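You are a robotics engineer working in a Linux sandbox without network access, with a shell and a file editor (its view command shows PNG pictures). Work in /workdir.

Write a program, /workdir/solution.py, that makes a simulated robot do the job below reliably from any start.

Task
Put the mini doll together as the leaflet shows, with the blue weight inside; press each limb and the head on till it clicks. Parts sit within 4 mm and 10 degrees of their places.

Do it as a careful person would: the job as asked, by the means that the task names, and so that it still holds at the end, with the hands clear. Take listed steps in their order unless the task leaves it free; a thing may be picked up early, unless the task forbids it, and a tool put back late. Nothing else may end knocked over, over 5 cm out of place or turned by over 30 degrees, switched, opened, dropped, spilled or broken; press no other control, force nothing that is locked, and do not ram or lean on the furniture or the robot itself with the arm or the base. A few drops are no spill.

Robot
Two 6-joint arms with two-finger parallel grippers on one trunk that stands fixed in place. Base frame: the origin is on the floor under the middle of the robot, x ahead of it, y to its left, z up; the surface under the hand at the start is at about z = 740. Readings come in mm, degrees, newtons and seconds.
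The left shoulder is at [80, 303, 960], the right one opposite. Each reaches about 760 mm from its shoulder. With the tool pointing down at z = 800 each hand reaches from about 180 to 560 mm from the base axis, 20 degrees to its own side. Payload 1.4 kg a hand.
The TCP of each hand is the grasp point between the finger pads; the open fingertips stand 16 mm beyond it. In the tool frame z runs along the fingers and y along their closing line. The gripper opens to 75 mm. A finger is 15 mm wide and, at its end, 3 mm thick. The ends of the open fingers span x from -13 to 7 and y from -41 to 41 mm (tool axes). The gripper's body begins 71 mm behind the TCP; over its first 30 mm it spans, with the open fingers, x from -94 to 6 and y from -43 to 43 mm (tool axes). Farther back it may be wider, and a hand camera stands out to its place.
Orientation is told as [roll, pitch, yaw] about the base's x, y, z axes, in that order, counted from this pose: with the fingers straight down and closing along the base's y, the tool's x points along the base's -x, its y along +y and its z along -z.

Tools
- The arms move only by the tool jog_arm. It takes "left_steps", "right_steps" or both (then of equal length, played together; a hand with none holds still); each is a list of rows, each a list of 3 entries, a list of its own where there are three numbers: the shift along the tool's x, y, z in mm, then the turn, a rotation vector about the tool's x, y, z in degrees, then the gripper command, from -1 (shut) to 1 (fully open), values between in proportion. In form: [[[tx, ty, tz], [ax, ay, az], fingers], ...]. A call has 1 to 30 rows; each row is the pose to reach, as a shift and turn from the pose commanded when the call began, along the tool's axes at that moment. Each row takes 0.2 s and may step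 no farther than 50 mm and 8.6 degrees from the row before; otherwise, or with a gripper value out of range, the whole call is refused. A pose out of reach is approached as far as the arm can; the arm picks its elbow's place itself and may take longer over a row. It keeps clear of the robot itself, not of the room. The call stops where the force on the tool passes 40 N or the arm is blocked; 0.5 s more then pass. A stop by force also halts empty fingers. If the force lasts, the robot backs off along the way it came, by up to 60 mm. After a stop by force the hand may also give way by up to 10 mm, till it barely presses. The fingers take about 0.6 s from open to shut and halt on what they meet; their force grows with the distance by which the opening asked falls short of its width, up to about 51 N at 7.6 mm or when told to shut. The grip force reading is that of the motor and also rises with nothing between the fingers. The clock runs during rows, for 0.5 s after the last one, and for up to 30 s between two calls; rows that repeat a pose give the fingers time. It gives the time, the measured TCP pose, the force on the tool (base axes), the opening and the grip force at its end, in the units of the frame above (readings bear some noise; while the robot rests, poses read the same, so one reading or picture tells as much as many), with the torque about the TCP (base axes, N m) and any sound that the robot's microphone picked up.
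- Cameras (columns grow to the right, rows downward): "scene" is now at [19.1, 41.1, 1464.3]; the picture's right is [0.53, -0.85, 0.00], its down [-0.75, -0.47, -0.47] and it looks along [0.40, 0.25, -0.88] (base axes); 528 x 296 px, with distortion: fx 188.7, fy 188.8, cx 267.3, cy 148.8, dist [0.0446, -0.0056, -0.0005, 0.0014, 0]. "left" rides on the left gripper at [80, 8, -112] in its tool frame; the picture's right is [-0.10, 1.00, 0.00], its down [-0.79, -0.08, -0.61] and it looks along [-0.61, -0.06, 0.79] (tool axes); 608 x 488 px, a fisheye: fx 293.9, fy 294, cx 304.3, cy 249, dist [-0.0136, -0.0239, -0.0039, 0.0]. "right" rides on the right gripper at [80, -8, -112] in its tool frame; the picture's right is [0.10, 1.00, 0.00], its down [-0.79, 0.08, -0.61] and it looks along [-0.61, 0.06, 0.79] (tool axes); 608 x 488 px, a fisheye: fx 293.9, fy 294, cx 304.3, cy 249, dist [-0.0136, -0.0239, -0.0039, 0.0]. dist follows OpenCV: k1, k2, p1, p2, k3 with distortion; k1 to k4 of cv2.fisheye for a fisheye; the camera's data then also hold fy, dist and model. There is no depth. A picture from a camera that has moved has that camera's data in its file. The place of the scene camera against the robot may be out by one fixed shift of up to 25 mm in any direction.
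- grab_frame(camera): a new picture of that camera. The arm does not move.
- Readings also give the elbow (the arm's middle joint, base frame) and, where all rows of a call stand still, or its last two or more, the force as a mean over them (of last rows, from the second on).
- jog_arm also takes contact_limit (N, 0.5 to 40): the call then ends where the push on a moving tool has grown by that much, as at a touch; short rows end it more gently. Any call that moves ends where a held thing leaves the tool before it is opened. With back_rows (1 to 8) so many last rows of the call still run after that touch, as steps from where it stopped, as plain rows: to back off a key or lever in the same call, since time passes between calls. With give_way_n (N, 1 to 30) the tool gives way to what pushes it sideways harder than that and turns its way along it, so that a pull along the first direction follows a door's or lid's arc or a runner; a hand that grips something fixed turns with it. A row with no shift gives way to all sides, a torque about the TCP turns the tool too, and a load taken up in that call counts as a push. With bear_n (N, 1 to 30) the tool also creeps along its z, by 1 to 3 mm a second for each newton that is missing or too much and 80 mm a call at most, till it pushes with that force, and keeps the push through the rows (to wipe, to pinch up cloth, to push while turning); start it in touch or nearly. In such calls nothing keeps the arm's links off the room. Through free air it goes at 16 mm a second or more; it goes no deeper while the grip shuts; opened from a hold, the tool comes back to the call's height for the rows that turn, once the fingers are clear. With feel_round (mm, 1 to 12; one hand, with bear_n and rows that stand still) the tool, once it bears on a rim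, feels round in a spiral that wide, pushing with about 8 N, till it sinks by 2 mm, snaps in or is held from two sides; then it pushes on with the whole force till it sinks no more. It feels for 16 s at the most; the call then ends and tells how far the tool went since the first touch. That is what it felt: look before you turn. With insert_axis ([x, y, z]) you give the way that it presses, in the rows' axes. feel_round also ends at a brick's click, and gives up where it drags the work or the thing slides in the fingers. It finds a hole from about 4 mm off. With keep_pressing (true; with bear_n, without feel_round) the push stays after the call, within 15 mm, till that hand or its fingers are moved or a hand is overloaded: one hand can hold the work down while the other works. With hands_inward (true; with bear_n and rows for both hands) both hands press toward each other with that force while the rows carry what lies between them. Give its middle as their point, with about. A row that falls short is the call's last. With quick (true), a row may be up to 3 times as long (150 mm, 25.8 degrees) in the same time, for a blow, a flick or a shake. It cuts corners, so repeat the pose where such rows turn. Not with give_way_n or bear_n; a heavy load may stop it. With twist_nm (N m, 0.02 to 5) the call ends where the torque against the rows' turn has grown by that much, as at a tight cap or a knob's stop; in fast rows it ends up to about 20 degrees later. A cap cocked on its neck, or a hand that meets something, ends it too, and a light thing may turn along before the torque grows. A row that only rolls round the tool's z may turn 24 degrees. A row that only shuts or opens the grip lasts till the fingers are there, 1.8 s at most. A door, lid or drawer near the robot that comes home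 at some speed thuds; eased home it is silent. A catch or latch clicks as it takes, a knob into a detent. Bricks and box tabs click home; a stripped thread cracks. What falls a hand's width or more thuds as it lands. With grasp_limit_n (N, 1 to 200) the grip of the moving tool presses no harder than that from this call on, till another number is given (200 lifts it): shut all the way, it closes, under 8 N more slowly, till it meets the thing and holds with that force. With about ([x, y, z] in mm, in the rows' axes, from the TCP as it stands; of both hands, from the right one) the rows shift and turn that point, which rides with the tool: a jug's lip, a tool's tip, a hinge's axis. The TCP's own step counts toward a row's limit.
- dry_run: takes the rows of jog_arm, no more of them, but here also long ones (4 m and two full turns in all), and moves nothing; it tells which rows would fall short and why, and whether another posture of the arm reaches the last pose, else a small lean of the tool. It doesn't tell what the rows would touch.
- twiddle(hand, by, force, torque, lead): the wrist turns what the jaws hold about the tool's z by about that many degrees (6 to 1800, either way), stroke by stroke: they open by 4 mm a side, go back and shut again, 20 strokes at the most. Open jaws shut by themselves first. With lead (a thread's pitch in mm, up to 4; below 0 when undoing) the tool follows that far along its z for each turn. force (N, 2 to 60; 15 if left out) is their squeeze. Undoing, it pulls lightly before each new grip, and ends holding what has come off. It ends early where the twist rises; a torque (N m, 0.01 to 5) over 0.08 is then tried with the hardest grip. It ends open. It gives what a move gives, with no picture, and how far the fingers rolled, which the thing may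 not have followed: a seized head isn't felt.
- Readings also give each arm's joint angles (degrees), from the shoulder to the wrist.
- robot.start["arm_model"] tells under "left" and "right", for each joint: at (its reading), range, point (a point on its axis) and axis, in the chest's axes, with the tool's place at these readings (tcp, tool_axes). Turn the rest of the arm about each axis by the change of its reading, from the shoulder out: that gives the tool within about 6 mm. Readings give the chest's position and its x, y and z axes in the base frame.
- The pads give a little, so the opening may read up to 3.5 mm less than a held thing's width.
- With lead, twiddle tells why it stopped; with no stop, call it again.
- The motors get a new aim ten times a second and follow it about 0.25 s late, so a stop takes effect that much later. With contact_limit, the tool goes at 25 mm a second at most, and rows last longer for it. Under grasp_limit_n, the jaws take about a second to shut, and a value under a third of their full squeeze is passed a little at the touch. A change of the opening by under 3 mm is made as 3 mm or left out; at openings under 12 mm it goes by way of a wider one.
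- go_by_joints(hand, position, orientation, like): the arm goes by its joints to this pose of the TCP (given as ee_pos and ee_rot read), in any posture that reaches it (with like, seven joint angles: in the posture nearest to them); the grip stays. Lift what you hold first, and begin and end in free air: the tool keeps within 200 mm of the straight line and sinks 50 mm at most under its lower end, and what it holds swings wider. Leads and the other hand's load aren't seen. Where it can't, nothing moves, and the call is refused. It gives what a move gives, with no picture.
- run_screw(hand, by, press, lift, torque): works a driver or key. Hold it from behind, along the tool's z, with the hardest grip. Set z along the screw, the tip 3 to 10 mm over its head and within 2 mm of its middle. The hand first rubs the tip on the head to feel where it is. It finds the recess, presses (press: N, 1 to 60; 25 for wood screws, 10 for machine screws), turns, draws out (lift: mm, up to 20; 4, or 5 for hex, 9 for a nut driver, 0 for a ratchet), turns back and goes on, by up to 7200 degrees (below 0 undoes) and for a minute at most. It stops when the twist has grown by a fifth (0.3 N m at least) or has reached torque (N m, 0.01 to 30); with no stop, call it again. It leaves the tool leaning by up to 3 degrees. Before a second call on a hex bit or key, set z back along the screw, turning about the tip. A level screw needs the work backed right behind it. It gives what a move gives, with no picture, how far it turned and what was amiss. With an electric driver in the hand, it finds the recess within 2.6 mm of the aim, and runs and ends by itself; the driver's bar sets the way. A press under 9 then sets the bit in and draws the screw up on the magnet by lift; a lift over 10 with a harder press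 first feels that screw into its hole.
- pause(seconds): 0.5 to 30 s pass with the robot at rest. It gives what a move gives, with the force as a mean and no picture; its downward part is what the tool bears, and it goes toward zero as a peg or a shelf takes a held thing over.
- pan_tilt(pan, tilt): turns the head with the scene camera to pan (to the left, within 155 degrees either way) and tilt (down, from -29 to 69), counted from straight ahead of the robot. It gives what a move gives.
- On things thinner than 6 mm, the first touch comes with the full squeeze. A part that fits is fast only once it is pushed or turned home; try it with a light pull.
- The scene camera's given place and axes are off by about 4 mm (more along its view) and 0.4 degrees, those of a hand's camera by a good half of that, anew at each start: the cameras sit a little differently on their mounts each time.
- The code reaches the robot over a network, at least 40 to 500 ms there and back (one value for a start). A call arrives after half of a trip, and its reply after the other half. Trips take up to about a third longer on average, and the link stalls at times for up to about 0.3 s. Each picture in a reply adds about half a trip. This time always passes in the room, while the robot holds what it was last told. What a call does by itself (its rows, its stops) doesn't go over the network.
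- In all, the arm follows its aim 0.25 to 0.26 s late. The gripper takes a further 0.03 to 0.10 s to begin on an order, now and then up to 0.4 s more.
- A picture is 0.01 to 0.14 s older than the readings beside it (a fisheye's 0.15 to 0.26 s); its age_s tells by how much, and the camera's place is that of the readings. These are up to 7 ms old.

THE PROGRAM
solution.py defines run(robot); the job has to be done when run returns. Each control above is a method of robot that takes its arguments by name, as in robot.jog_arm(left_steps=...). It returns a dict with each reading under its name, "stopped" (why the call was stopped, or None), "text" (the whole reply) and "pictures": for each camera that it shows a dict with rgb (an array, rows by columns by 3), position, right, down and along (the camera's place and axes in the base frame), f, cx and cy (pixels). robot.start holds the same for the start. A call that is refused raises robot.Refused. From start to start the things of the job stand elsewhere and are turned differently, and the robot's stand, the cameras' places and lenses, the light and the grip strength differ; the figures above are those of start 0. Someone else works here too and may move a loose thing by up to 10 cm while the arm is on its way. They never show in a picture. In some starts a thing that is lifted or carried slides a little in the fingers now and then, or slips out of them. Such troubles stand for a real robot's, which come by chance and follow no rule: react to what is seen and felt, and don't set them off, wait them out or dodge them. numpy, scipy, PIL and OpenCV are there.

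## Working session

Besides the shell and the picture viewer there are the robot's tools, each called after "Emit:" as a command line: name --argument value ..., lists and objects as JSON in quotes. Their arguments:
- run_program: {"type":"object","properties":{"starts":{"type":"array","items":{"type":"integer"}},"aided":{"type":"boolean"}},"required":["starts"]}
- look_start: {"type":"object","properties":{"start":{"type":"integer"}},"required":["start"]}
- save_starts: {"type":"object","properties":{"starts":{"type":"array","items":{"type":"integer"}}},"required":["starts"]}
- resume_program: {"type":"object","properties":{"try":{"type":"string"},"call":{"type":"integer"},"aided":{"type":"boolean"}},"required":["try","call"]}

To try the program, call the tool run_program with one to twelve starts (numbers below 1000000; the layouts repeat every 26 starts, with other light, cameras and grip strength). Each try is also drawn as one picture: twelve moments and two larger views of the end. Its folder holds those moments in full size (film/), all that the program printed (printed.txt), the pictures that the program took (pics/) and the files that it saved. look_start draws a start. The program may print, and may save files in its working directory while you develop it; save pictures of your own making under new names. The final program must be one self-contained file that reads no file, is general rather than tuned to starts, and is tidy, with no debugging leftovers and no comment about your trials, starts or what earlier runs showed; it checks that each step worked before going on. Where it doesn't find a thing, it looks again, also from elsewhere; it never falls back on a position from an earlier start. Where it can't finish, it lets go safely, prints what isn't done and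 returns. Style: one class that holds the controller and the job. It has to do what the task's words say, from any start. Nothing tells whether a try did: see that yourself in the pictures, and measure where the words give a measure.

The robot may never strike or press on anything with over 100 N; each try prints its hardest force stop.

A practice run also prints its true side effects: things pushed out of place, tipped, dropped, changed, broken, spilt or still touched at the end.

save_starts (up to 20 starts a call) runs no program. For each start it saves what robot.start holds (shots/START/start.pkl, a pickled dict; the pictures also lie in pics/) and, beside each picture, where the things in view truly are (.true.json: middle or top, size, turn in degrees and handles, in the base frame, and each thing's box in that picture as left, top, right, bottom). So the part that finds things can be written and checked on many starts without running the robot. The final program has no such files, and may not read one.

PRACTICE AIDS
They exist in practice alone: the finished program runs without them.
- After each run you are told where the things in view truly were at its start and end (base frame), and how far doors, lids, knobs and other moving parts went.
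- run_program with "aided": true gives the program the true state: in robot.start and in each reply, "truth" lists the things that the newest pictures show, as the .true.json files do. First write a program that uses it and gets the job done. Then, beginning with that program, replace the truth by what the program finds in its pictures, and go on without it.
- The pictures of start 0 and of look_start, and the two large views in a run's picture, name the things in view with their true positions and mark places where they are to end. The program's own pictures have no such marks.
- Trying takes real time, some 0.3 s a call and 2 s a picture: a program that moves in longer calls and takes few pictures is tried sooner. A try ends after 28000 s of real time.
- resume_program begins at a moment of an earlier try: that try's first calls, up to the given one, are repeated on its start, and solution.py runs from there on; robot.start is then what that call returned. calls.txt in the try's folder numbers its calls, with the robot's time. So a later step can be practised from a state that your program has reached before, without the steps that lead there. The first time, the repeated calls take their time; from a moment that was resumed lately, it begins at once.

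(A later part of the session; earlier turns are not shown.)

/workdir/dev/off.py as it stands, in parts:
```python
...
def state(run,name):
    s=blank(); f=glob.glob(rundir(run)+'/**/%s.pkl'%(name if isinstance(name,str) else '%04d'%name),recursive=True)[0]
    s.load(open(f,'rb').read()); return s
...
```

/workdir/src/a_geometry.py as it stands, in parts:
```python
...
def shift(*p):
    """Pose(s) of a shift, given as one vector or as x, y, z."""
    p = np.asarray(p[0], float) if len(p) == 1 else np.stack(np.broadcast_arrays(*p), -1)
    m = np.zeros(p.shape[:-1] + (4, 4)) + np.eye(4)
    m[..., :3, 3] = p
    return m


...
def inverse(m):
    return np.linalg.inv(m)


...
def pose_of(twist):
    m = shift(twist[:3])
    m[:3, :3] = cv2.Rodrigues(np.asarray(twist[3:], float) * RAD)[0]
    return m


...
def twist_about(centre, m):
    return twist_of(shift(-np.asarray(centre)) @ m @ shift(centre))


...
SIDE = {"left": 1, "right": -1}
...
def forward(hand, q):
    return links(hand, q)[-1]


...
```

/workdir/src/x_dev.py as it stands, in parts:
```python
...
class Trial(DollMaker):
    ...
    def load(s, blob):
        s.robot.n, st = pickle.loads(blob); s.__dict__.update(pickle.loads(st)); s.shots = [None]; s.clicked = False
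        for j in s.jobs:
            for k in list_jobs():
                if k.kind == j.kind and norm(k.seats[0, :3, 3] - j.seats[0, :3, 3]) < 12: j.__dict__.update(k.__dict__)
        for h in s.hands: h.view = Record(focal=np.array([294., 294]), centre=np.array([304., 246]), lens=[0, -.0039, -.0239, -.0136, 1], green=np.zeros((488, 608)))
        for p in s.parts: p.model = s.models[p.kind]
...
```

```bash
cd /workdir/dev; export OMP_NUM_THREADS=1 OPENBLAS_NUM_THREADS=1; ls ../shots | tr '\n' ' '; cat > t47.py <<'EOF'
from off import *
from scipy.optimize import least_squares
def fk(name,q,x,nm,q0):
    d=x[:6]; M=pose_of(x[9:15]); T=forward(name,q+d)
    ref={'start':q0,'ahead':np.array([0,10,90,80,90,0.])}[nm.split('-')[0]]
    dd=d*([0,0,0,1,0,0] if nm.endswith('-4') else [0,0,0,1,1,1] if nm.endswith('-w') else 1)
    return shift(x[6:9]+forward(name,ref)[:3,3]-forward(name,ref+dd)[:3,3])@T@M
for run in sys.argv[1:]:
    data=pickle.load(open('/workdir/tmp/cal_%s.pkl'%run,'rb')); n=int(run.split('start')[1])
    st=pickle.load(open('/workdir/shots/%d/start.pkl'%n,'rb'))
    for i,name in enumerate(SIDE):
        D=[d for d in data if d[0]==i]; m0=state(run,8).hands[i].mount; q0=np.delete(st[name+'_joint angles'],2); print(run,name,q0)
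        for nm in ('start-4','start-w','start-all','ahead-4','ahead-w'):
            sd=np.r_[[1.]*3,[5]*3,[1.]*3,[1.6]*3,[.25]*3]
            def res(z):
                x=z*sd; r=np.array([twist_about(C[:3,3],fk(name,q,x,nm,q0)@m0@inverse(C)) for _,k,q,C,m in D])
                return np.r_[(r/np.r_[[2]*3,[.5]*3]).ravel(),z]
            o=least_squares(res,np.zeros(15),loss='soft_l1',max_nfev=12); z=o.x; x=z*sd
            print('   ',nm,'cost %.1f'%o.cost,x[:6],x[6:9])
EOF
python3 t47.py 036_start24 036_start8 036_start16 036_start0 036_start1 036_start4
```

```text
0 1 10 11 12 13 14 15 16 17 18 19 2 20 21 22 23 24 25 26 27 28 29 3 4 5 6 7 8 9 036_start24 left [ -9.4  -0.8  97.2  83.4  89.6 -10.1]
    start-4 cost 167.1 [ 0.26 -0.02  0.24  8.62  0.69 -1.3 ] [ 0.3  -5.59  4.3 ]
    start-w cost 164.2 [ 0.26 -0.03  0.27  8.6   0.71 -1.35] [ 0.18 -2.59  4.42]
    start-all cost 164.1 [ 0.23 -0.02  0.41  8.44  0.7  -1.38] [-0.2  -3.59  3.74]
    ahead-4 cost 162.3 [ 0.2  -0.06  0.3   8.61  0.69 -1.35] [ 0.06 -0.3   4.46]
    ahead-w cost 163.6 [ 0.11 -0.09  0.33  8.63  0.67 -1.38] [0.02 1.87 4.29]
036_start24 right [-13.8   6.9  95.5  78.3  90.7 -13.8]
    start-4 cost 29.8 [-0.54  0.24 -0.    5.24 -0.52  0.62] [0.08 2.79 0.43]
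    start-w cost 31.5 [-0.52  0.28 -0.06  5.25 -0.42  0.58] [0.12 4.29 0.42]
    start-all cost 28.6 [-0.68  0.59 -0.07  4.96 -0.49  0.49] [-0.19  1.76  0.36]
    ahead-4 cost 26.2 [-0.72 -0.08  0.43  5.18 -0.55  0.51] [-0.12  0.3   0.27]
    ahead-w cost 27.1 [-0.59  0.05  0.24  5.22 -0.47  0.56] [-0.09  0.74  0.31]
036_start8 left [12.1 15.6 83.6 80.6 90.4 12. ]
    start-4 cost 23.8 [ 0.04 -0.18  0.25 -1.16 -0.16 -2.48] [ 0.08 -1.86 -0.23]
    start-w cost 22.6 [-0.02 -0.2   0.28 -1.16 -0.14 -2.57] [ 0.02 -0.85 -0.19]
    start-all cost 22.6 [-0.12 -0.22  0.36 -1.22 -0.14 -2.63] [-0.88 -0.63 -0.17]
    ahead-4 cost 23.0 [ 0.   -0.18  0.26 -1.18 -0.16 -2.5 ] [ 0.14 -1.13 -0.2 ]
    ahead-w cost 22.1 [-0.09 -0.2   0.28 -1.17 -0.14 -2.6 ] [ 0.06 -0.4  -0.18]
036_start8 right [43.6 16.2 82.9 80.7 90.3 43.4]
    start-4 cost 34.0 [0.83 0.19 0.4  0.64 3.44 0.96] [ 0.36 -0.68 -0.22]
    start-w cost 45.0 [0.46 0.36 0.33 0.56 3.25 0.8 ] [ 3.95 -4.51 -0.4 ]
    start-all cost 42.1 [ 0.85  0.45 -0.11  0.91  3.33  1.03] [ 2.38 -5.22 -2.32]
    ahead-4 cost 32.8 [1.   0.21 0.21 0.82 3.46 1.06] [ 0.06 -0.34 -0.31]
    ahead-w cost 40.3 [0.79 0.04 0.6  0.64 3.35 1.  ] [ 0.03 -6.81 -0.36]
036_start16 left [15.4 12.4 87.4 79.9 90.4 15.3]
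    start-4 cost 17.6 [-0.97 -0.15  0.47  1.65 -1.97  0.69] [0.   2.06 0.  ]
    start-w cost 16.2 [-0.5  -0.09  0.31  1.76 -1.93  1.1 ] [-0.56 -0.63  0.03]
    start-all cost 16.7 [-0.7   0.02  0.21  1.75 -1.98  0.99] [-1.17  1.36 -0.09]
    ahead-4 cost 16.1 [-0.88 -0.16  0.43  1.72 -1.97  0.78] [-0.16  0.87 -0.04]
    ahead-w cost 17.4 [-0.43  0.06  0.07  1.85 -1.92  1.15] [-0.16 -1.99 -0.02]
036_start16 right [-21.5   6.4  95.7  78.1  90.8 -21.4]
    start-4 cost 6.4 [ 0.98  0.11  0.16  3.18  2.47 -0.13] [-0.13  0.6   0.26]
    start-w cost 5.8 [ 0.58 -0.51  0.9   3.07  2.36 -0.56] [-0.43 -0.1   0.15]
    start-all cost 5.7 [ 0.92  0.09 -0.17  3.62  2.46 -0.25] [-0.46  0.12  0.23]
    ahead-4 cost 5.1 [ 0.71 -0.25  0.56  3.16  2.45 -0.43] [-0.31  0.1   0.15]
    ahead-w cost 7.0 [ 0.24 -0.71  1.08  3.06  2.22 -0.88] [-0.29 -0.67  0.1 ]
036_start0 left [-8.7 10.7 89.5 79.5 90.3 -8.8]
    start-4 cost 109.5 [-0.44  0.23  0.12 -0.56 -1.67  0.92] [-0.2   2.77 -0.84]
    start-w cost 108.8 [-0.38  0.29 -0.01 -0.49 -1.65  0.91] [ 0.16 -1.89 -0.8 ]
    start-all cost 108.5 [-0.4   0.25 -0.04 -0.41 -1.67  0.94] [-0.18 -0.25 -2.08]
    ahead-4 cost 109.2 [-0.44  0.24  0.13 -0.58 -1.67  0.92] [-0.14  2.41 -0.8 ]
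    ahead-w cost 109.0 [-0.36  0.27  0.05 -0.52 -1.65  0.92] [-0.17 -2.25 -0.67]
036_start0 right [49.5 28.8 65.1 85.7 89.4 49.2]
    start-4 cost 37.1 [0.65 0.21 0.13 1.4  3.25 2.29] [ 0.05 -0.67  0.64]
    start-w cost 45.1 [ 0.41  0.44 -0.19  1.44  3.19  2.17] [ 4.38 -3.9   0.14]
    start-all cost 41.2 [ 0.64  0.47 -0.19  1.46  3.22  2.31] [ 2.63 -2.14 -1.11]
    ahead-4 cost 38.5 [0.93 0.18 0.18 1.41 3.26 2.48] [-0.33  1.53  0.53]
    ahead-w cost 40.6 [0.67 0.07 0.34 1.33 3.19 2.37] [-0.56 -3.55  0.76]
036_start1 left [23.7  4.1 88.6 87.1 89.6 23.6]
    start-4 cost 64.4 [ 0.37  0.18  0.05 -1.85  1.19 -0.91] [-0.61 -3.7  -0.33]
    start-w cost 61.1 [ 0.3   0.21 -0.01 -1.84  1.18 -0.98] [ 0.16 -0.28 -0.49]
    start-all cost 62.4 [ 0.31  0.19 -0.02 -1.81  1.19 -1.  ] [-0.19 -1.43 -1.27]
    ahead-4 cost 61.4 [ 0.33  0.2   0.03 -1.87  1.19 -0.94] [-0.15 -0.84 -0.33]
    ahead-w cost 62.9 [ 0.23  0.15  0.1  -1.91  1.15 -0.97] [-0.23  2.41 -0.27]
036_start1 right [-23.1   5.8  95.9  78.5  90.6 -22.9]
    start-4 cost 28.7 [ 0.03 -0.04  0.23  1.45 -0.02 -0.67] [ 0.29  1.06 -0.13]
    start-w cost 28.3 [ 0.01 -0.06  0.28  1.45  0.04 -0.71] [ 0.22  0.73 -0.12]
    start-all cost 28.7 [ 0.04  0.01  0.19  1.44  0.02 -0.7 ] [-0.14  0.81 -0.23]
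    ahead-4 cost 27.6 [-0.08 -0.17  0.45  1.41 -0.04 -0.75] [-0.04  0.1  -0.14]
    ahead-w cost 27.6 [-0.11 -0.19  0.49  1.39 -0.05 -0.77] [-0.05 -0.02 -0.15]
036_start4 left [-22.1   7.   94.3  79.8  90.4 -21.9]
    start-4 cost 101.1 [ 0.36  0.18  0.28 -3.13  2.04  0.18] [-0.67  3.09 -1.19]
    start-w cost 107.5 [ 0.37  0.08  0.45 -3.21  2.    0.23] [-2.1   8.17 -0.73]
    start-all cost 106.5 [ 0.48  0.17  0.05 -2.87  2.04  0.3 ] [-2.6   6.77 -1.99]
    ahead-4 cost 98.4 [ 0.44  0.29  0.03 -3.    2.05  0.22] [-0.36 -0.7  -1.04]
    ahead-w cost 101.3 [ 0.33  0.24  0.21 -3.13  2.    0.21] [-0.16  3.75 -0.93]
036_start4 right [-0.3 26.8 93.6 60.8 90.5 -0.4]
    start-4 cost 19.4 [-0.07  0.33 -0.13 -2.97  0.4   1.18] [-0.24 -0.34  0.2 ]
    start-w cost 19.5 [-0.08  0.33 -0.13 -2.97  0.37  1.2 ] [-0.24 -0.42  0.2 ]
    start-all cost 19.6 [-0.06  0.36 -0.18 -2.92  0.38  1.22] [ 0.   -0.81 -0.15]
    ahead-4 cost 19.4 [-0.07  0.32 -0.14 -2.95  0.39  1.19] [-0.24 -0.32  0.25]
    ahead-w cost 19.5 [-0.08  0.32 -0.14 -2.95  0.37  1.2 ] [-0.24 -0.4   0.25]
```

```bash
cd /workdir; ls; wc -l src/*.py; cat build.sh resume.sh; cat src/a_geometry.py
```

```text
build.sh
dbg
dev
old
pics
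resume.sh
runs
shots
solution.py
src
start0
tmp
   212 src/a_geometry.py
   202 src/b_models.py
   296 src/c_vision.py
   135 src/d_plan.py
    37 src/e12.py
    74 src/e9.py
   454 src/k_core.py
   192 src/l_room.py
   237 src/m_plan.py
   234 src/n_skills.py
    67 src/o_run.py
   120 src/x_dev.py
    20 src/x_e.py
     3 src/z_blob.py
  2283 total
#!/bin/sh
cd /workdir/src; cat [a-w]_*.py "$@" > ../solution.py
#!/bin/sh
# resume.sh RUN STATE files...
r=$(ls -d runs/$1* | head -1); f=$(find $r -name "$2.pkl" | head -1); shift; shift
python3 -c "import base64,zlib;print('\nimport base64,zlib\nBLOB=zlib.decompress(base64.b64decode(%r))'%base64.b64encode(zlib.compress(open('$f','rb').read())).decode())" > src/z_blob.py
./build.sh x_dev.py z_blob.py "$@"
"""Puts the mini doll together: weight, legs, arms, head and soother.

Millimetres, degrees and newtons throughout. A pose is a 4 x 4 matrix, a twist
is a shift followed by a rotation vector.
"""
from types import SimpleNamespace

import cv2
import numpy as np
from scipy import ndimage
from scipy.interpolate import PchipInterpolator
from scipy.spatial import ConvexHull

RAD = np.pi / 180
TABLE = 740.0
UP = np.array([0.0, 0.0, 1.0])


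class Record(SimpleNamespace):
    """Plain data that equals only itself."""
    __eq__, __ne__, __hash__ = object.__eq__, object.__ne__, object.__hash__


# ------------------------------------------------------------------ geometry

def norm(v):
    return np.linalg.norm(v, axis=-1)


def unit(v):
    return np.asarray(v, float) / (norm(v)[..., None] + 1e-12)


def wrap(angle):
    return (angle + 180) % 360 - 180


def azimuth(v):
    return np.arctan2(v[..., 1], v[..., 0]) / RAD


def turn(axis, angle):
    """Pose(s) of a rotation about the x (0), y (1) or z (2) axis."""
    angle = np.asarray(angle, float) * RAD
    i, j = (axis + 1) % 3, (axis + 2) % 3
    m = np.zeros(angle.shape + (4, 4))
    m[..., axis, axis] = m[..., 3, 3] = 1
    m[..., i, i] = m[..., j, j] = np.cos(angle)
    m[..., j, i] = np.sin(angle)
    m[..., i, j] = -np.sin(angle)
    return m


def shift(*p):
    """Pose(s) of a shift, given as one vector or as x, y, z."""
    p = np.asarray(p[0], float) if len(p) == 1 else np.stack(np.broadcast_arrays(*p), -1)
    m = np.zeros(p.shape[:-1] + (4, 4)) + np.eye(4)
    m[..., :3, 3] = p
    return m


def raised(m, height):
    return shift(0, 0, height) @ m


def inverse(m):
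    return np.linalg.inv(m)


def apply(m, p):
    return np.asarray(p, float) @ np.swapaxes(m[..., :3, :3], -1, -2) + (
        m[..., None, :3, 3] if np.ndim(p) > 1 else m[..., :3, 3])


def moved_balls(m, balls):
    """Balls, as rows of x, y, z and radius, at the pose(s) m."""
    centres = apply(m, balls[..., :3])
    return np.concatenate([centres, np.broadcast_to(balls[..., 3:], centres.shape[:-1] + (1,))], -1)


def pose_of(twist):
    m = shift(twist[:3])
    m[:3, :3] = cv2.Rodrigues(np.asarray(twist[3:], float) * RAD)[0]
    return m


def twist_of(m):
    return np.r_[m[:3, 3], cv2.Rodrigues(m[:3, :3].copy())[0].ravel() / RAD]


def about(centre, twist):
    """Pose that shifts a point and turns about it."""
    return shift(centre) @ pose_of(twist) @ shift(-np.asarray(centre))


def twist_about(centre, m):
    return twist_of(shift(-np.asarray(centre)) @ m @ shift(centre))


def adjoint(m):
    """Takes twists from the frame m to the frame in which m is given."""
    a = np.zeros((6, 6))
    a[:3, :3] = a[3:, 3:] = m[:3, :3]
    a[:3, 3:] = np.cross(m[:3, 3], m[:3, :3].T).T * RAD
    return a


def between(a, b, n):
    """n poses on the straight way from a to b, ending at b."""
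    step = twist_of(inverse(a) @ b)
    return np.array([a @ pose_of(step * k / n) for k in range(1, n + 1)])


# ------------------------------------------------------------------ the arms

SIDE = {"left": 1, "right": -1}
OTHER = {"left": "right", "right": "left"}
DOWN = np.diag([-1.0, 1.0, -1.0, 1.0])
JOINT_LOW = np.array([-148, -88, 18, -88, 2, -118.0])
JOINT_HIGH = np.array([173, 118, 175, 88, 178, 118.0])
STIFFNESS = np.array([80, 80, 80, 10, 10, 10.0]) * RAD     # N m per degree
DEAD_BAND = np.array([0.25, 0.5, 0.45, 0.35, 0.42, 0.33])     # lag of a joint by friction
WRIST_TO_TCP = np.array([44, 0, 166.3])
OPEN = 75.0
FINGERS, HAND = 44, 69                                     # so many balls cover the fingers, and the whole hand
STAND = np.array([[-300, -428, 800], [165, 428, 872.0]])   # the plate that carries the arms


def tool_pose(point, tilt, heading):
    """Fingers down, tilted towards the heading, closing level across it."""
    return shift(point) @ turn(2, heading) @ turn(1, -np.asarray(tilt)) @ DOWN


def links(hand, q):
    """Frames of the six joints and of the tool."""
    s, q = SIDE[hand], np.moveaxis(np.asarray(q, float), -1, 0)
    frames = [shift(60, 300 * s, 960) @ turn(2, -s * q[0])]
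    for step in (shift(20, 0, 0) @ turn(1, q[1]), shift(0, 0, 264) @ turn(1, q[2] - 90),
                 shift(245, 0, 60) @ turn(1, q[3] - 90),
                 shift(0, 0, -74) @ turn(0, s * (q[4] - 90)), turn(2, s * q[5]),
                 DOWN @ shift(WRIST_TO_TCP)):
        frames.append(frames[-1] @ step)
    return frames


def forward(hand, q):
    return links(hand, q)[-1]


def joint_twists(hand, q):
    """Twist about the base's origin of a degree of each joint, as columns."""
    s = SIDE[hand]
    frames = links(hand, q)
    axes = np.array([f[:3, i] * sign for f, i, sign in
                     zip(frames, (2, 1, 1, 1, 0, 2), (-s, 1, 1, 1, s, s))])
    points = np.array([f[:3, 3] for f in frames[:6]])
    return np.hstack([np.cross(points, axes) * RAD, axes]).T


def backward(hand, tool):
    """Joint angles for the tool pose(s); out of reach, the elbow comes out below its limit."""
    s = SIDE[hand]
    wrist = apply(tool, -WRIST_TO_TCP) - [60, 300 * s, 960]
    swing = azimuth(wrist)
    r = turn(2, -swing) @ tool @ DOWN
    pitch = np.arctan2(r[..., 0, 2], r[..., 2, 2])
    x = np.hypot(wrist[..., 0], wrist[..., 1]) + 74 * np.sin(pitch) - 20
    z = wrist[..., 2] + 74 * np.cos(pitch)
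    upper, lower = 264, np.hypot(245, 60)
    bend = np.arccos(np.clip((x * x + z * z - upper ** 2 - lower ** 2) / (2 * upper * lower), -1, 1))
    q2 = (np.arctan2(x, z) - np.arctan2(lower * np.sin(bend), upper + lower * np.cos(bend))) / RAD
    q3 = (bend + np.arctan2(60, 245)) / RAD
    return np.stack([-s * swing, q2, q3, wrap(pitch / RAD - q2 - q3 + 180),
                     90 - s * np.arcsin(np.clip(r[..., 1, 2], -1, 1)) / RAD,
                     s * np.arctan2(r[..., 1, 0], r[..., 1, 1]) / RAD], -1)


def joint_margin(q):
    return np.minimum(q - JOINT_LOW, JOINT_HIGH - q).min(-1)


def hand_balls(opening):
    """Balls (x, y, z, radius) in the tool frame that cover the hand; the fingers come first."""
    finger = [(4, 1.5, 12.5, 3.6), (3, 2, 7, 4.2), (-2, 2, 7, 4.2), (2.5, 2.5, 0, 4.8), (-6, 2.5, 0, 5.5),
              (2, 3, -9, 5.5), (-6, 3, -9, 6), (-14, 3, -9, 6), (1, 4.5, -20, 7), (-11, 4.5, -20, 7.5),
              (-22, 4, -20, 7), (-1, 7, -33, 9), (-17, 7, -33, 10), (-33, 6, -33, 9), (-3, 11, -50, 12),
              (-24, 11, -50, 13), (-46, 9, -48, 11), (-66, 9, -56, 10), (-86, 9, -62, 10),
              (-4, 11, -65, 11), (-26, 11, -65, 12), (-48, 11, -65, 12)]
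    balls = [(x, s * (y + opening / 2), z, r) for s in (1, -1) for x, y, z, r in finger]
    balls += [(x, y, -80, 16) for x in (-8, -32, -56, -80) for y in (-32, -11, 11, 32)]
    balls += [(-44, 0, z, 33) for z in (-105, -135, -165)] + [(-85, 0, -103, 24)]
    balls += [(83, 0, -116, 22), (58, 0, -122, 11), (38, 0, -124, 11), (16, 0, -126, 12), (-4, 0, -128, 12)]
    return np.array(balls, float)


def arm_balls(hand, q):
    """Balls that cover the upper arm and the forearm."""
    joints = np.stack([frame[..., :3, 3] for frame in links(hand, q)[1:5]], -2)
    blend = np.array([np.interp(np.r_[0:2.01:0.25, 3], range(4), row) for row in np.eye(4)]).T
    centres = blend @ joints
    return np.concatenate([centres, np.full(centres.shape[:-1] + (1,), 42.0)], -1)


def hand_hulls(opening):
    """Planes of the convex pieces of the hand that can hide things, in the tool frame."""
    pieces = [[(x, y, z) for x in (-94, 8) for y in (-50, 50) for z in (-57, -95)],
              [(x, y, z) for x in (-80, -12) for y in (-32, 32) for z in (-95, -230)],
              [(x, y, z) for x in (-20, 72) for y in (-10, 10) for z in (-115, -135)]]
    edge = [(8.5, 17.5, 4), (-2, 17.5, 4), (8.5, -10, 9), (8.5, -57, 25), (-68, -57, 22)]
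    for s in (1, -1):
        pieces.append([(x, s * (opening / 2 + y), z) for x, z, thick in edge for y in (-1, thick)])
    return [ConvexHull(p).equations for p in pieces]
```

```bash
cd /workdir; cat src/k_core.py
```

```text
# ------------------------------------------------------------------- the job

KINDS = ("torso", "head", "weight", "leg", "leg", "left arm", "right arm", "soother")
STATES = 36 + 6 * len(KINDS)
SLACK = np.array([1.3] * 3 + [0.35] * 3)       # what joint offsets leave unexplained of a hand's pose
PLAY = np.array([0.3] * 3 + [0.9] * 3)         # of the joints, as their load changes
HOVER = 85                  # height from which a hand comes down on its work
RELEASE = 11                # the weight is let go so far above its seat
MOVE_COST = {"leg": 2.5, "torso": 1.5}      # against 1 for moving any other part
SURVEY = [(210, 510, 10, 55), (340, 300, 8, 0), (340, 90, 14, -25), (450, 60, 28, -20), (460, 300, 20, 0)]
SCATTER = np.array([0.08, 0.15, 0.25, 0.25, 0.12, 0.1])    # of a joint's rest after a small move
JOINT_SETS = [np.flatnonzero(k >> np.arange(6) & 1) for k in range(1, 64)]


class Setback(Exception):
    """A step did not go as planned and has to be planned anew."""


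class DollMaker:
    """Keeps one Kalman estimate of the arms' errors and the parts' poses, and works by it."""

    def __init__(self, robot):
        self.robot = robot
        self.models = build_models()
        self.covariance = np.zeros((STATES, STATES))
        self.parts = [Record(kind=kind, model=self.models[kind], slot=slice(36 + 6 * i, 42 + 6 * i), pose=None,
                             parent=None, fit=None, last_seen=None, told_from=np.inf, firm=True, moves=0, index=i) for i, kind in enumerate(KINDS)]
        self.torso, self.head, self.weight = self.parts[:3]
        self.soother = self.parts[-1]
        self.hands = [Record(name=name, slot=slice(18 * i, 18 * i + 18), q=None, offsets=np.zeros(6),
                             slack=np.eye(4), asked=OPEN, bias=np.zeros(6), band=DEAD_BAND.copy(),
                             table=None, adrift=True, parked=False, wide=OPEN, way_out=None, index=i) for i, name in enumerate(SIDE)]
        self.jobs, self.done, self.shots, self.site, self.depth, self.clicked = list_jobs(), [], [], None, 0, False
        self.random, self.setbacks = np.random.default_rng(0), 0
        self.room = map_room([], np.zeros((0, 4)))
        self.note(robot.start)
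        for hand in self.hands:
            hand.command = forward(hand.name, hand.q)
            hand.mount = inverse(hand.command) @ camera_pose(robot.start["pictures"][hand.name])
            self.covariance[hand.slot, hand.slot] = np.diag(
                np.r_[[1.4] * 3, [2.8] * 3, SLACK, [1.6] * 3, [0.25] * 3] ** 2)

    def other(self, hand):
        return self.hands[1 - hand.index]

    def held(self, hand):
        return next((part for part in self.parts if part.parent is hand), None)

    # -------------------------------------------------------------- estimate

    def note(self, reply):
        """Takes in the readings of a reply; the farther an arm went, the less is known of its slack."""
        for hand in self.hands:
            if hand.name + "_ee_pos" not in reply:
                continue
            roll, pitch, yaw = reply[hand.name + "_ee_rot"]
            q = backward(hand.name, shift(reply[hand.name + "_ee_pos"])
                         @ turn(2, yaw) @ turn(1, pitch) @ turn(0, roll) @ DOWN)
            if hand.q is not None:
                kept = np.exp(-norm(q - hand.q) / 120)
                k = np.arange(6, 12) + hand.slot.start
                hand.slack = pose_of(kept * twist_of(hand.slack))
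                self.covariance[k] *= kept
                self.covariance[:, k] *= kept
                self.covariance[k, k] += (1 - kept ** 2) * SLACK ** 2
            hand.q = q
            hand.opening = reply[hand.name + "_grip_width"]
            hand.force = np.array(reply[hand.name + "_contact_force"])
        self.clicked |= "snap" in reply.get("text", "") or "click" in reply.get("text", "")
        return reply

    def locate(self, thing, camera=False):
        """Pose of a hand, its camera or a part, and how it moves with the estimate."""
        if thing is None:
            return np.eye(4), np.zeros((6, STATES))
        if hasattr(thing, "kind"):
            pose, moves = self.locate(thing.parent)
            pose = pose @ thing.pose
            moves[:, thing.slot] += adjoint(pose)
            return pose, moves
        tool, moves = self.where(thing), np.zeros((6, STATES))
        pose = tool @ thing.mount if camera else tool
        moves[:, thing.slot] = np.hstack([joint_twists(thing.name, thing.q + thing.offsets),
                                          adjoint(tool), adjoint(pose) * camera])
        return pose, moves

    def where(self, thing):
        if thing is None:
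            return np.eye(4)
        if hasattr(thing, "kind"):
            return self.where(thing.parent) @ thing.pose
        return forward(thing.name, thing.q + thing.offsets) @ thing.slack

    def update(self, moves, information, gradient):
        """Kalman step for a measure that depends on the estimate by moves; gives the measure's change."""
        cross = self.covariance @ moves.T
        gain = cross @ np.linalg.inv(np.eye(len(moves)) + information @ moves @ cross)
        step = -gain @ gradient
        self.covariance -= gain @ information @ cross.T
        self.covariance = (self.covariance + self.covariance.T) / 2
        for hand in self.hands:
            offsets, slack, mount = step[hand.slot].reshape(3, 6)
            hand.offsets = hand.offsets + offsets
            hand.slack, hand.mount = hand.slack @ pose_of(slack), hand.mount @ pose_of(mount)
        for part in self.known():
            part.pose = part.pose @ pose_of(step[part.slot])
        return moves @ step

    def root(self, part):
        """The part on which this one sits, if any, that sits on no other."""
        return self.root(part.parent) if part.parent in self.parts else part

    def family(self, part):
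        """The part and all that sits on it."""
        return [part] + [rider for p in self.parts if p.parent is part for rider in self.family(p)]

    def within(self, part, base):
        return np.eye(4) if part is base else self.within(part.parent, base) @ part.pose

    def known(self):
        return [part for part in self.parts if self.root(part).pose is not None]

    def whole_model(self, part):
        """The part's model with the looks and the bulk of all that sits on it."""
        members = [(p.model, self.within(p, part)) for p in self.family(part) if p is part or p is not self.weight]
        whole = Record(**vars(part.model))
        whole.cloud = np.vstack([apply(pose, m.cloud) for m, pose in members])
        whole.cloud_normal = np.vstack([m.cloud_normal @ pose[:3, :3].T for m, pose in members])
        whole.cloud_colour = np.concatenate([m.cloud_colour for m, _ in members])
        whole.hull = np.vstack([apply(pose, m.hull) for m, pose in members])
        whole.balls = np.vstack([moved_balls(pose, m.balls) for m, pose in members])
        return whole

    def forget(self, part):
        part.last_seen, part.parent, part.pose = apply(self.where(part), part.model.middle), None, None

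    def loosen(self, part, mm, degrees):
        """The part may have moved by about so much (numbers or triples in its own axes)."""
        lever = adjoint(shift(part.model.middle))
        spread = np.r_[np.broadcast_to(mm, 3), np.broadcast_to(degrees, 3)]
        self.covariance[part.slot, part.slot] += lever @ np.diag(spread ** 2.0) @ lever.T

    def assume(self, part, parent, pose, mm, degrees):
        """Starts the estimate of a part anew."""
        part.parent, part.pose = parent, pose
        self.covariance[part.slot] = self.covariance[:, part.slot] = 0
        self.loosen(part, mm, degrees)

    def hand_over(self, part, parent):
        """From now on the part rides with this hand or part, or with none."""
        (pose, moves), (base, base_moves) = self.locate(part), self.locate(parent)
        change = np.eye(STATES)
        change[part.slot] = adjoint(inverse(pose)) @ (moves - base_moves)
        self.covariance = change @ self.covariance @ change.T
        part.parent, part.pose = parent, inverse(base) @ pose

    def put_on_table(self, part):
        """Tells the estimate that the part rests on the table: in its usual way, or else on its lowest point."""
        for _ in range(2):
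            pose, moves = self.locate(part)
            foot = pose @ inverse(REST[part.kind])
            spread = np.array([0.4, *[3.0 if part.kind[-3:] in ("leg", "arm") else 0.4] * 2])
            if foot[2, 2] < np.cos(22 * RAD):
                hull = apply(pose, self.whole_model(part).hull)
                foot, spread = shift(hull[hull[:, 2].argmin()]), np.array([1, np.inf, np.inf])
            misfit = np.array([foot[2, 3] - TABLE, -foot[1, 2] / RAD, foot[0, 2] / RAD])
            information = np.diag(1 / spread ** 2)
            self.update((adjoint(shift(-foot[:3, 3])) @ moves)[2:5], information, information @ misfit)

    def put_in_fingers(self, hand, part):
        """Tells the estimate that the shut fingers have drawn the part into their middle and along their pads."""
        _, pinch, _, lines = HOLDS[part.kind]
        (tool, tool_moves), (pose, moves) = self.locate(hand), self.locate(part)
        point, direction, _ = min(lines, key=lambda line: norm(apply(pose, line[0]) - apply(tool, pinch)))
        point, direction, across = apply(pose, point), pose[:3, :3] @ direction, tool[:3, 1]
        self.loosen(part, 1 + 3 * np.abs(across @ pose[:3, :3]), 4)
        slope = np.array([[*across, 0, 0, 0], [0, 0, 0, *np.cross(direction, across)]])
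        misfit = np.array([across @ (point - tool[:3, 3]), across @ direction / RAD])
        information = np.diag(1 / (np.array([0.5, 1]) + np.array([0.02, 0.06]) * hand.opening) ** 2)
        self.update(slope @ adjoint(shift(-point)) @ (moves - tool_moves), information, information @ misfit)

    # --------------------------------------------------------------- looking

    def snapshot(self, hand):
        picture = self.note(self.robot.grab_frame(camera=hand.name))["pictures"][hand.name]
        colour = table_colour(picture["rgb"])
        if colour is not None:
            hand.table = colour if hand.table is None else 0.6 * hand.table + 0.4 * colour
        view = make_view(picture, hand.table if hand.table is not None else np.array([100, 120, 100.0]))
        view.hand = hand
        return view

    def camera(self, hand):
        return self.where(hand) @ hand.mount

    def surroundings(self, view, part):
        """The other parts and the hands in the frame of this view's camera, and what rides with the part."""
        to_camera = inverse(self.camera(view.hand))
        family = self.family(part)
        return Record(parts=[(p.model, to_camera @ self.where(p)) for p in self.known() if p not in family],
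                      riders=[(p.model, self.within(p, part)) for p in family[1:]],
                      hulls=[planes @ inverse(to_camera @ self.where(hand)) for hand in self.hands
                             for planes in hand_hulls(hand.opening)])

    def expectation(self, view, part):
        """Pose of the part in the camera frame; how its twist about its middle moves with the estimate, and spreads."""
        (camera, camera_moves), (pose, moves) = self.locate(view.hand, camera=True), self.locate(part)
        pose = inverse(camera) @ pose
        middle = apply(pose, part.model.middle)
        moves = adjoint(inverse(camera @ shift(middle))) @ (moves - camera_moves)
        spread = moves @ self.covariance @ moves.T + np.diag([0.3] * 3 + [0.5] * 3) ** 2
        turning = np.trace(spread[3:, 3:]) * (0.6 * part.model.radius * RAD) ** 2
        return Record(pose=pose, middle=middle, moves=moves, spread=spread,
                      wobble=np.sqrt(np.trace(spread[:3, :3]) + turning))

    def match(self, view, part, expected, tries):
        """Best fit of the part around where it is expected; several starts where that is unsure."""
        reach = np.clip(1.5 * expected.wobble * FOCAL / norm(expected.middle), 5, 30)
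        reaches = [r for r in (30, 20, 13, 8, 5, 3, 2, 2) if r <= reach]
        around = self.surroundings(view, part)
        random = np.random.default_rng(0)
        best = None
        for k in range(max(tries, int(reach / 5))):
            start = about(expected.middle, random.multivariate_normal(np.zeros(6), expected.spread) * (k > 0))
            fit = fit_part(view, part.model, expected.pose, expected.spread, around, start @ expected.pose, reaches)
            fit.merit = fit.match * min(1, fit.shown / 40) - 0.004 * fit.oddness
            if best is None or fit.merit > best.merit:
                best = fit
            if best.match > 0.85 and best.shown > 50 and best.oddness < 20:
                break
        best.good = best.match > 0.55 and best.matched > 25 and best.oddness < 45
        return best

    def absorb(self, view, part, fit):
        """Updates the estimate with a fit, allowing for what is wrong in models and lenses."""
        expected = self.expectation(view, part)
        middle = apply(fit.pose, part.model.middle)
        doubt = np.diag([0.1] * 3 + [0.3] * 3) ** 2
        doubt[:3, :3] += 0.004 ** 2 * np.outer(middle, middle)
        damping = np.linalg.inv(np.eye(6) + fit.information @ doubt)
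        information, away = damping @ fit.information, twist_about(middle, expected.pose @ inverse(fit.pose))
        away += self.update(expected.moves, information, damping @ fit.gradient + information @ away)
        part.pose = inverse(self.where(part.parent)) @ self.camera(view.hand) @ about(middle, away) @ fit.pose

    def bare(self, view, part, expected):
        """Whether the picture shows the table where the part should be."""
        points = apply(expected.pose, part.model.cloud[:200])
        uv = project(view, points)
        shows = in_picture(view, uv) & (cast_on_hulls(self.surroundings(view, part).hulls, unit(points)) > norm(points))
        return expected.wobble < 8 and (shows * sample(view.ground, uv)).mean() > 0.6

    def track(self, view, wanted, wobble):
        """Refines the known parts in the picture, nearest first; forgets a loose one that has left its place."""
        eye = self.camera(view.hand)[:3, 3]
        for part in sorted(self.known(), key=lambda p: norm(self.where(p)[:3, 3] - eye) / p.model.radius):
            expected, needed = self.expectation(view, part), part in wanted
            shows = norm(expected.middle) < 520 and in_picture(view, project(view, expected.middle), 10)
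            if part.fit is None and (needed or shows) and (part.parent or expected.wobble < wobble):
                part.fit = self.match(view, part, expected, 3 if needed else 1)
                if part.fit.good:
                    self.absorb(view, part, part.fit)
                elif part.parent is None and self.bare(view, part, expected):
                    self.forget(part)

    def recognise(self, view, patch, colour, any_way):
        """Kind and fit of the part that a patch shows best."""
        camera, best = self.camera(view.hand), Record(merit=0.0)
        for kind in {part.kind for part in self.parts if part.parent is None and part.model.colour == colour}:
            part = next(part for part in self.parts if part.kind == kind and part.parent is None)
            around, model = self.surroundings(view, part), self.whole_model(part)
            around.parts = []
            ways = ways_to_lie(kind, model, any_way and part.pose is None)
            fit = identify(view, camera, model, ways, patch, around, 4 if any_way or part.index < 2 else 1)
            fit.kind, fit.good = kind, True
            best = fit if fit.merit > best.merit else best
        return best

    def discover(self, view, any_way):
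        """Tells what the patches are that no well-known part explains."""
        sought = []
        for part in self.parts:
            if part.parent is None and part.pose is None:
                sought.append(part)
            elif part.parent is None:
                expected = self.expectation(view, part)
                doubtful = not part.fit.good if part.fit else expected.wobble >= 12
                if part in (self.torso, self.head) and part.fit and part.told_from > 250:
                    doubtful |= norm(expected.middle) < 1.1 * part.told_from
                if doubtful and in_picture(view, project(view, expected.middle), 10):
                    sought.append(part)
        if not sought:
            return
        taken = np.zeros(view.ground.shape, np.uint8)
        for part in self.known():
            if self.root(part) not in sought:
                points = apply(self.expectation(view, part).pose, part.model.cloud[:1200])
                for uv, depth in zip(project(view, points).astype(int).tolist(), norm(points)):
                    cv2.circle(taken, uv, int(1.5 + 500 / depth), 1, -1)
        fits = [self.recognise(view, patch, colour, any_way) for colour in {part.model.colour for part in sought}
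                for patch in patches(view, colour, taken > 0)]
        for fit in sorted([fit for fit in fits if fit.merit > 0.76], key=lambda f: (f.kind == "leg", -f.merit)):
            choices = [(self.misfit(view, part, fit), part.index) for part in sought if part.kind == fit.kind]
            if choices and min(choices)[0] < np.inf:
                part = self.parts[min(choices)[1]]
                sought.remove(part)
                self.accept(view, part, fit, anew=min(choices)[0] >= 30)

    def misfit(self, view, part, fit):
        """How ill a newly seen thing fits the part: under 30 it is the part at its place."""
        if part.pose is None:
            return 1000.0
        expected = self.expectation(view, part)
        if part.kind in ROUND:
            fit.pose = fit.pose @ turn(2, azimuth((inverse(fit.pose) @ expected.pose)[:3, 0]))
        away = twist_about(expected.middle, fit.pose @ inverse(expected.pose))
        spread = expected.spread + np.diag([2.0] * 3 + [5.0] * 3) ** 2
        spread[:3, :3] += 0.04 ** 2 * np.outer(expected.middle, expected.middle)
        odd = away @ np.linalg.solve(spread, away)
        if odd < 30:
            return odd
        if norm(away[:3]) > 140 or (part.fit and part.fit.good and part.fit.match > fit.match):
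            return np.inf
        return 30 + norm(away[:3]) * (1 + 30 * (part.kind == "leg"))

    def accept(self, view, part, fit, anew):
        """Takes a recognised thing into the estimate."""
        if anew:
            self.assume(part, None, self.camera(view.hand) @ fit.pose, 60, 5 if part.kind in ROUND else 25)
        if anew or not (part.fit and part.fit.good):
            self.absorb(view, part, fit)
        if anew:
            self.put_on_table(part)
        distance = norm(apply(fit.pose, part.model.middle))
        part.fit, part.told_from = fit, distance if anew else min(distance, part.told_from)

    def look(self, hand, *wanted, any_way=False):
        """Takes a picture and takes in every part in it; tells whether the wanted parts were seen."""
        view = hand.view = self.snapshot(hand)
        for part in self.parts:
            part.fit = None
        self.track(view, wanted, 12)
        self.discover(view, any_way)
        self.track(view, wanted, np.inf)
        return all(part.fit and part.fit.good for part in wanted)

    # ---------------------------------------------------------------- moving

    def joints_for(self, hand, tool):
        """The readings at which the tool truly has this pose."""
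        return backward(hand.name, tool @ inverse(hand.slack)) - hand.offsets

    def play(self, plans, **options):
        """Commands rows of joint angles, given as (hand, rows); False where the robot stopped by itself."""
        count = max(len(rows) for _, rows in plans)
        paths = [np.clip(np.vstack([backward(hand.name, hand.command), rows] + [rows[-1:]] * (count - len(rows))),
                         JOINT_LOW + 0.5, JOINT_HIGH - 0.5) for hand, rows in plans]
        while True:
            poses = [forward(hand.name, path) for (hand, _), path in zip(plans, paths)]
            steps = np.array([[twist_of(m) for m in inverse(p[:-1]) @ p[1:]] for p in poses])
            long = np.flatnonzero(((norm(steps[..., :3]) > 46) | (norm(steps[..., 3:]) > 8)).any(0))
            if not len(long):
                break
            paths = [np.insert(path, long + 1, (path[long] + path[long + 1]) / 2, 0) for path in paths]
        for first in range(1, len(paths[0]), 30):
            steps = {}
            for (hand, _), path in zip(plans, poses):
                twists = [twist_of(m) for m in inverse(hand.command) @ path[first:first + 30]]
                steps[hand.name + "_steps"] = [[t[:3].tolist(), t[3:].tolist(), float(2 * hand.asked / OPEN - 1)]
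                                               for t in twists]
                hand.command = path[first:first + 30][-1]
            reply = self.note(self.robot.jog_arm(**steps, **options))
            if reply["stopped"] or "out of reach" in reply["text"]:
                for hand, _ in plans:
                    hand.command, hand.adrift = forward(hand.name, hand.q), True
                return False
        return True

    def follow(self, hand, path, learn=True, extra=0.0):
        """Moves along a path of readings, leading each joint by its friction; in free air, learns the lag."""
        moving = np.diff(np.vstack([hand.q, path]), axis=0)
        way = np.where(np.abs(moving) > 0.01, np.sign(moving), 0)
        band = hand.band + [0, 0.5 * abs(np.sin(path[-1, 1] * RAD)), 0, 0, 0, 0]
        rows = path + hand.bias + way * (band + extra)
        done = self.play([(hand, np.vstack([rows, rows[-1:], rows[-1:]]))])
        if done and learn:
            short = np.clip(path[-1] - hand.q, -0.5, 0.5) * np.abs(way[-1])
            hand.bias = np.clip(hand.bias + 0.15 * short, -0.6, 0.6)
            hand.band = np.clip(hand.band + 0.08 * way[-1] * short, 0.1, 1.0)
        return done

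    def slide(self, hand, *goals, step=12.0, learn=True):
        """Moves the tool in straight lines through these poses."""
        poses = [self.where(hand)]
        for goal in goals:
            way = twist_of(inverse(poses[-1]) @ goal)
            poses += list(between(poses[-1], goal, int(max(norm(way[:3]), 3 * norm(way[3:])) / step) + 1))
        return self.follow(hand, self.joints_for(hand, np.array(poses[1:])), learn)

    def settle(self, hand, goal, within, point=(0, 0, 0), loose=None, tries=14):
        """Nudges the tool till this point of it is within so much of the goal, less strictly along loose."""
        weights = np.diag([1, 1, 1, 0.35, 0.35, 0.35])
        if loose is not None:
            weights[:3, :3] -= 0.6 * np.outer(loose, loose)
        extra, last = np.zeros(6), np.zeros(6)
        for _ in range(tries):
            tool = self.where(hand)
            centre = apply(tool, point)
            miss = weights @ twist_about(centre, goal @ inverse(tool))
            if norm(miss) < within:
                return True
            moves = weights @ adjoint(shift(-centre)) @ joint_twists(hand.name, hand.q + hand.offsets)
            scatter = (norm(moves.T) * SCATTER) ** 2
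            best = np.inf
            for used in JOINT_SETS:
                trial = np.zeros(6)
                trial[used] = np.linalg.lstsq(moves[:, used], miss, rcond=1e-3)[0]
                cost = norm(miss - moves @ trial) ** 2 + 0.25 * scatter[used].sum()
                if cost < best:
                    best, step = cost, trial
            before, extra = hand.q, extra * (step * last > 0)
            if not self.follow(hand, before + step * np.array([[0.3], [0.7], [1]]), False, extra - 0.1):
                break
            last = step
            extra = np.clip(extra + np.sign(step) * (before + step - hand.q), -0.2, 0.6)
        return False

    def anchor(self, hand, q):
        """Goes to these readings by joints, which also makes the commanded pose known exactly."""
        tool = forward(hand.name, q)
        r = tool @ DOWN
        angles = np.array([np.arctan2(r[2, 1], r[2, 2]), -np.arcsin(r[2, 0]), np.arctan2(r[1, 0], r[0, 0])]) / RAD
        try:
            self.note(self.robot.go_by_joints(hand=hand.name, position=tool[:3, 3].tolist(),
                                              orientation=angles.tolist(), like=np.insert(q, 2, 0).tolist()))
        except self.robot.Refused:
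            return
        hand.command, hand.bias, hand.adrift = tool, np.zeros(6), False

    def set_grip(self, hand, opening, **options):
        hand.asked, hand.wide = opening, opening or hand.asked or hand.wide
        return self.play([(hand, np.array([backward(hand.name, hand.command)] * 4))], **options)

    def strain(self, hand, force, point):
        """By how much the command has to lead the joints for the soft arm to put this force on a point."""
        moves = adjoint(shift(-point)) @ joint_twists(hand.name, hand.q + hand.offsets)
        return moves[:3].T @ force / RAD / 1000 / STIFFNESS

    def slacken(self, hand, share):
        """A change of load shifts the play in the joints, which the readings don't show."""
        k = slice(hand.slot.start + 6, hand.slot.start + 12)
        play = adjoint(inverse(self.where(hand))) @ joint_twists(hand.name, hand.q + hand.offsets) * PLAY
        self.covariance[k, k] += share ** 2 * (play @ play.T + np.diag(0.5 * SLACK) ** 2)
```

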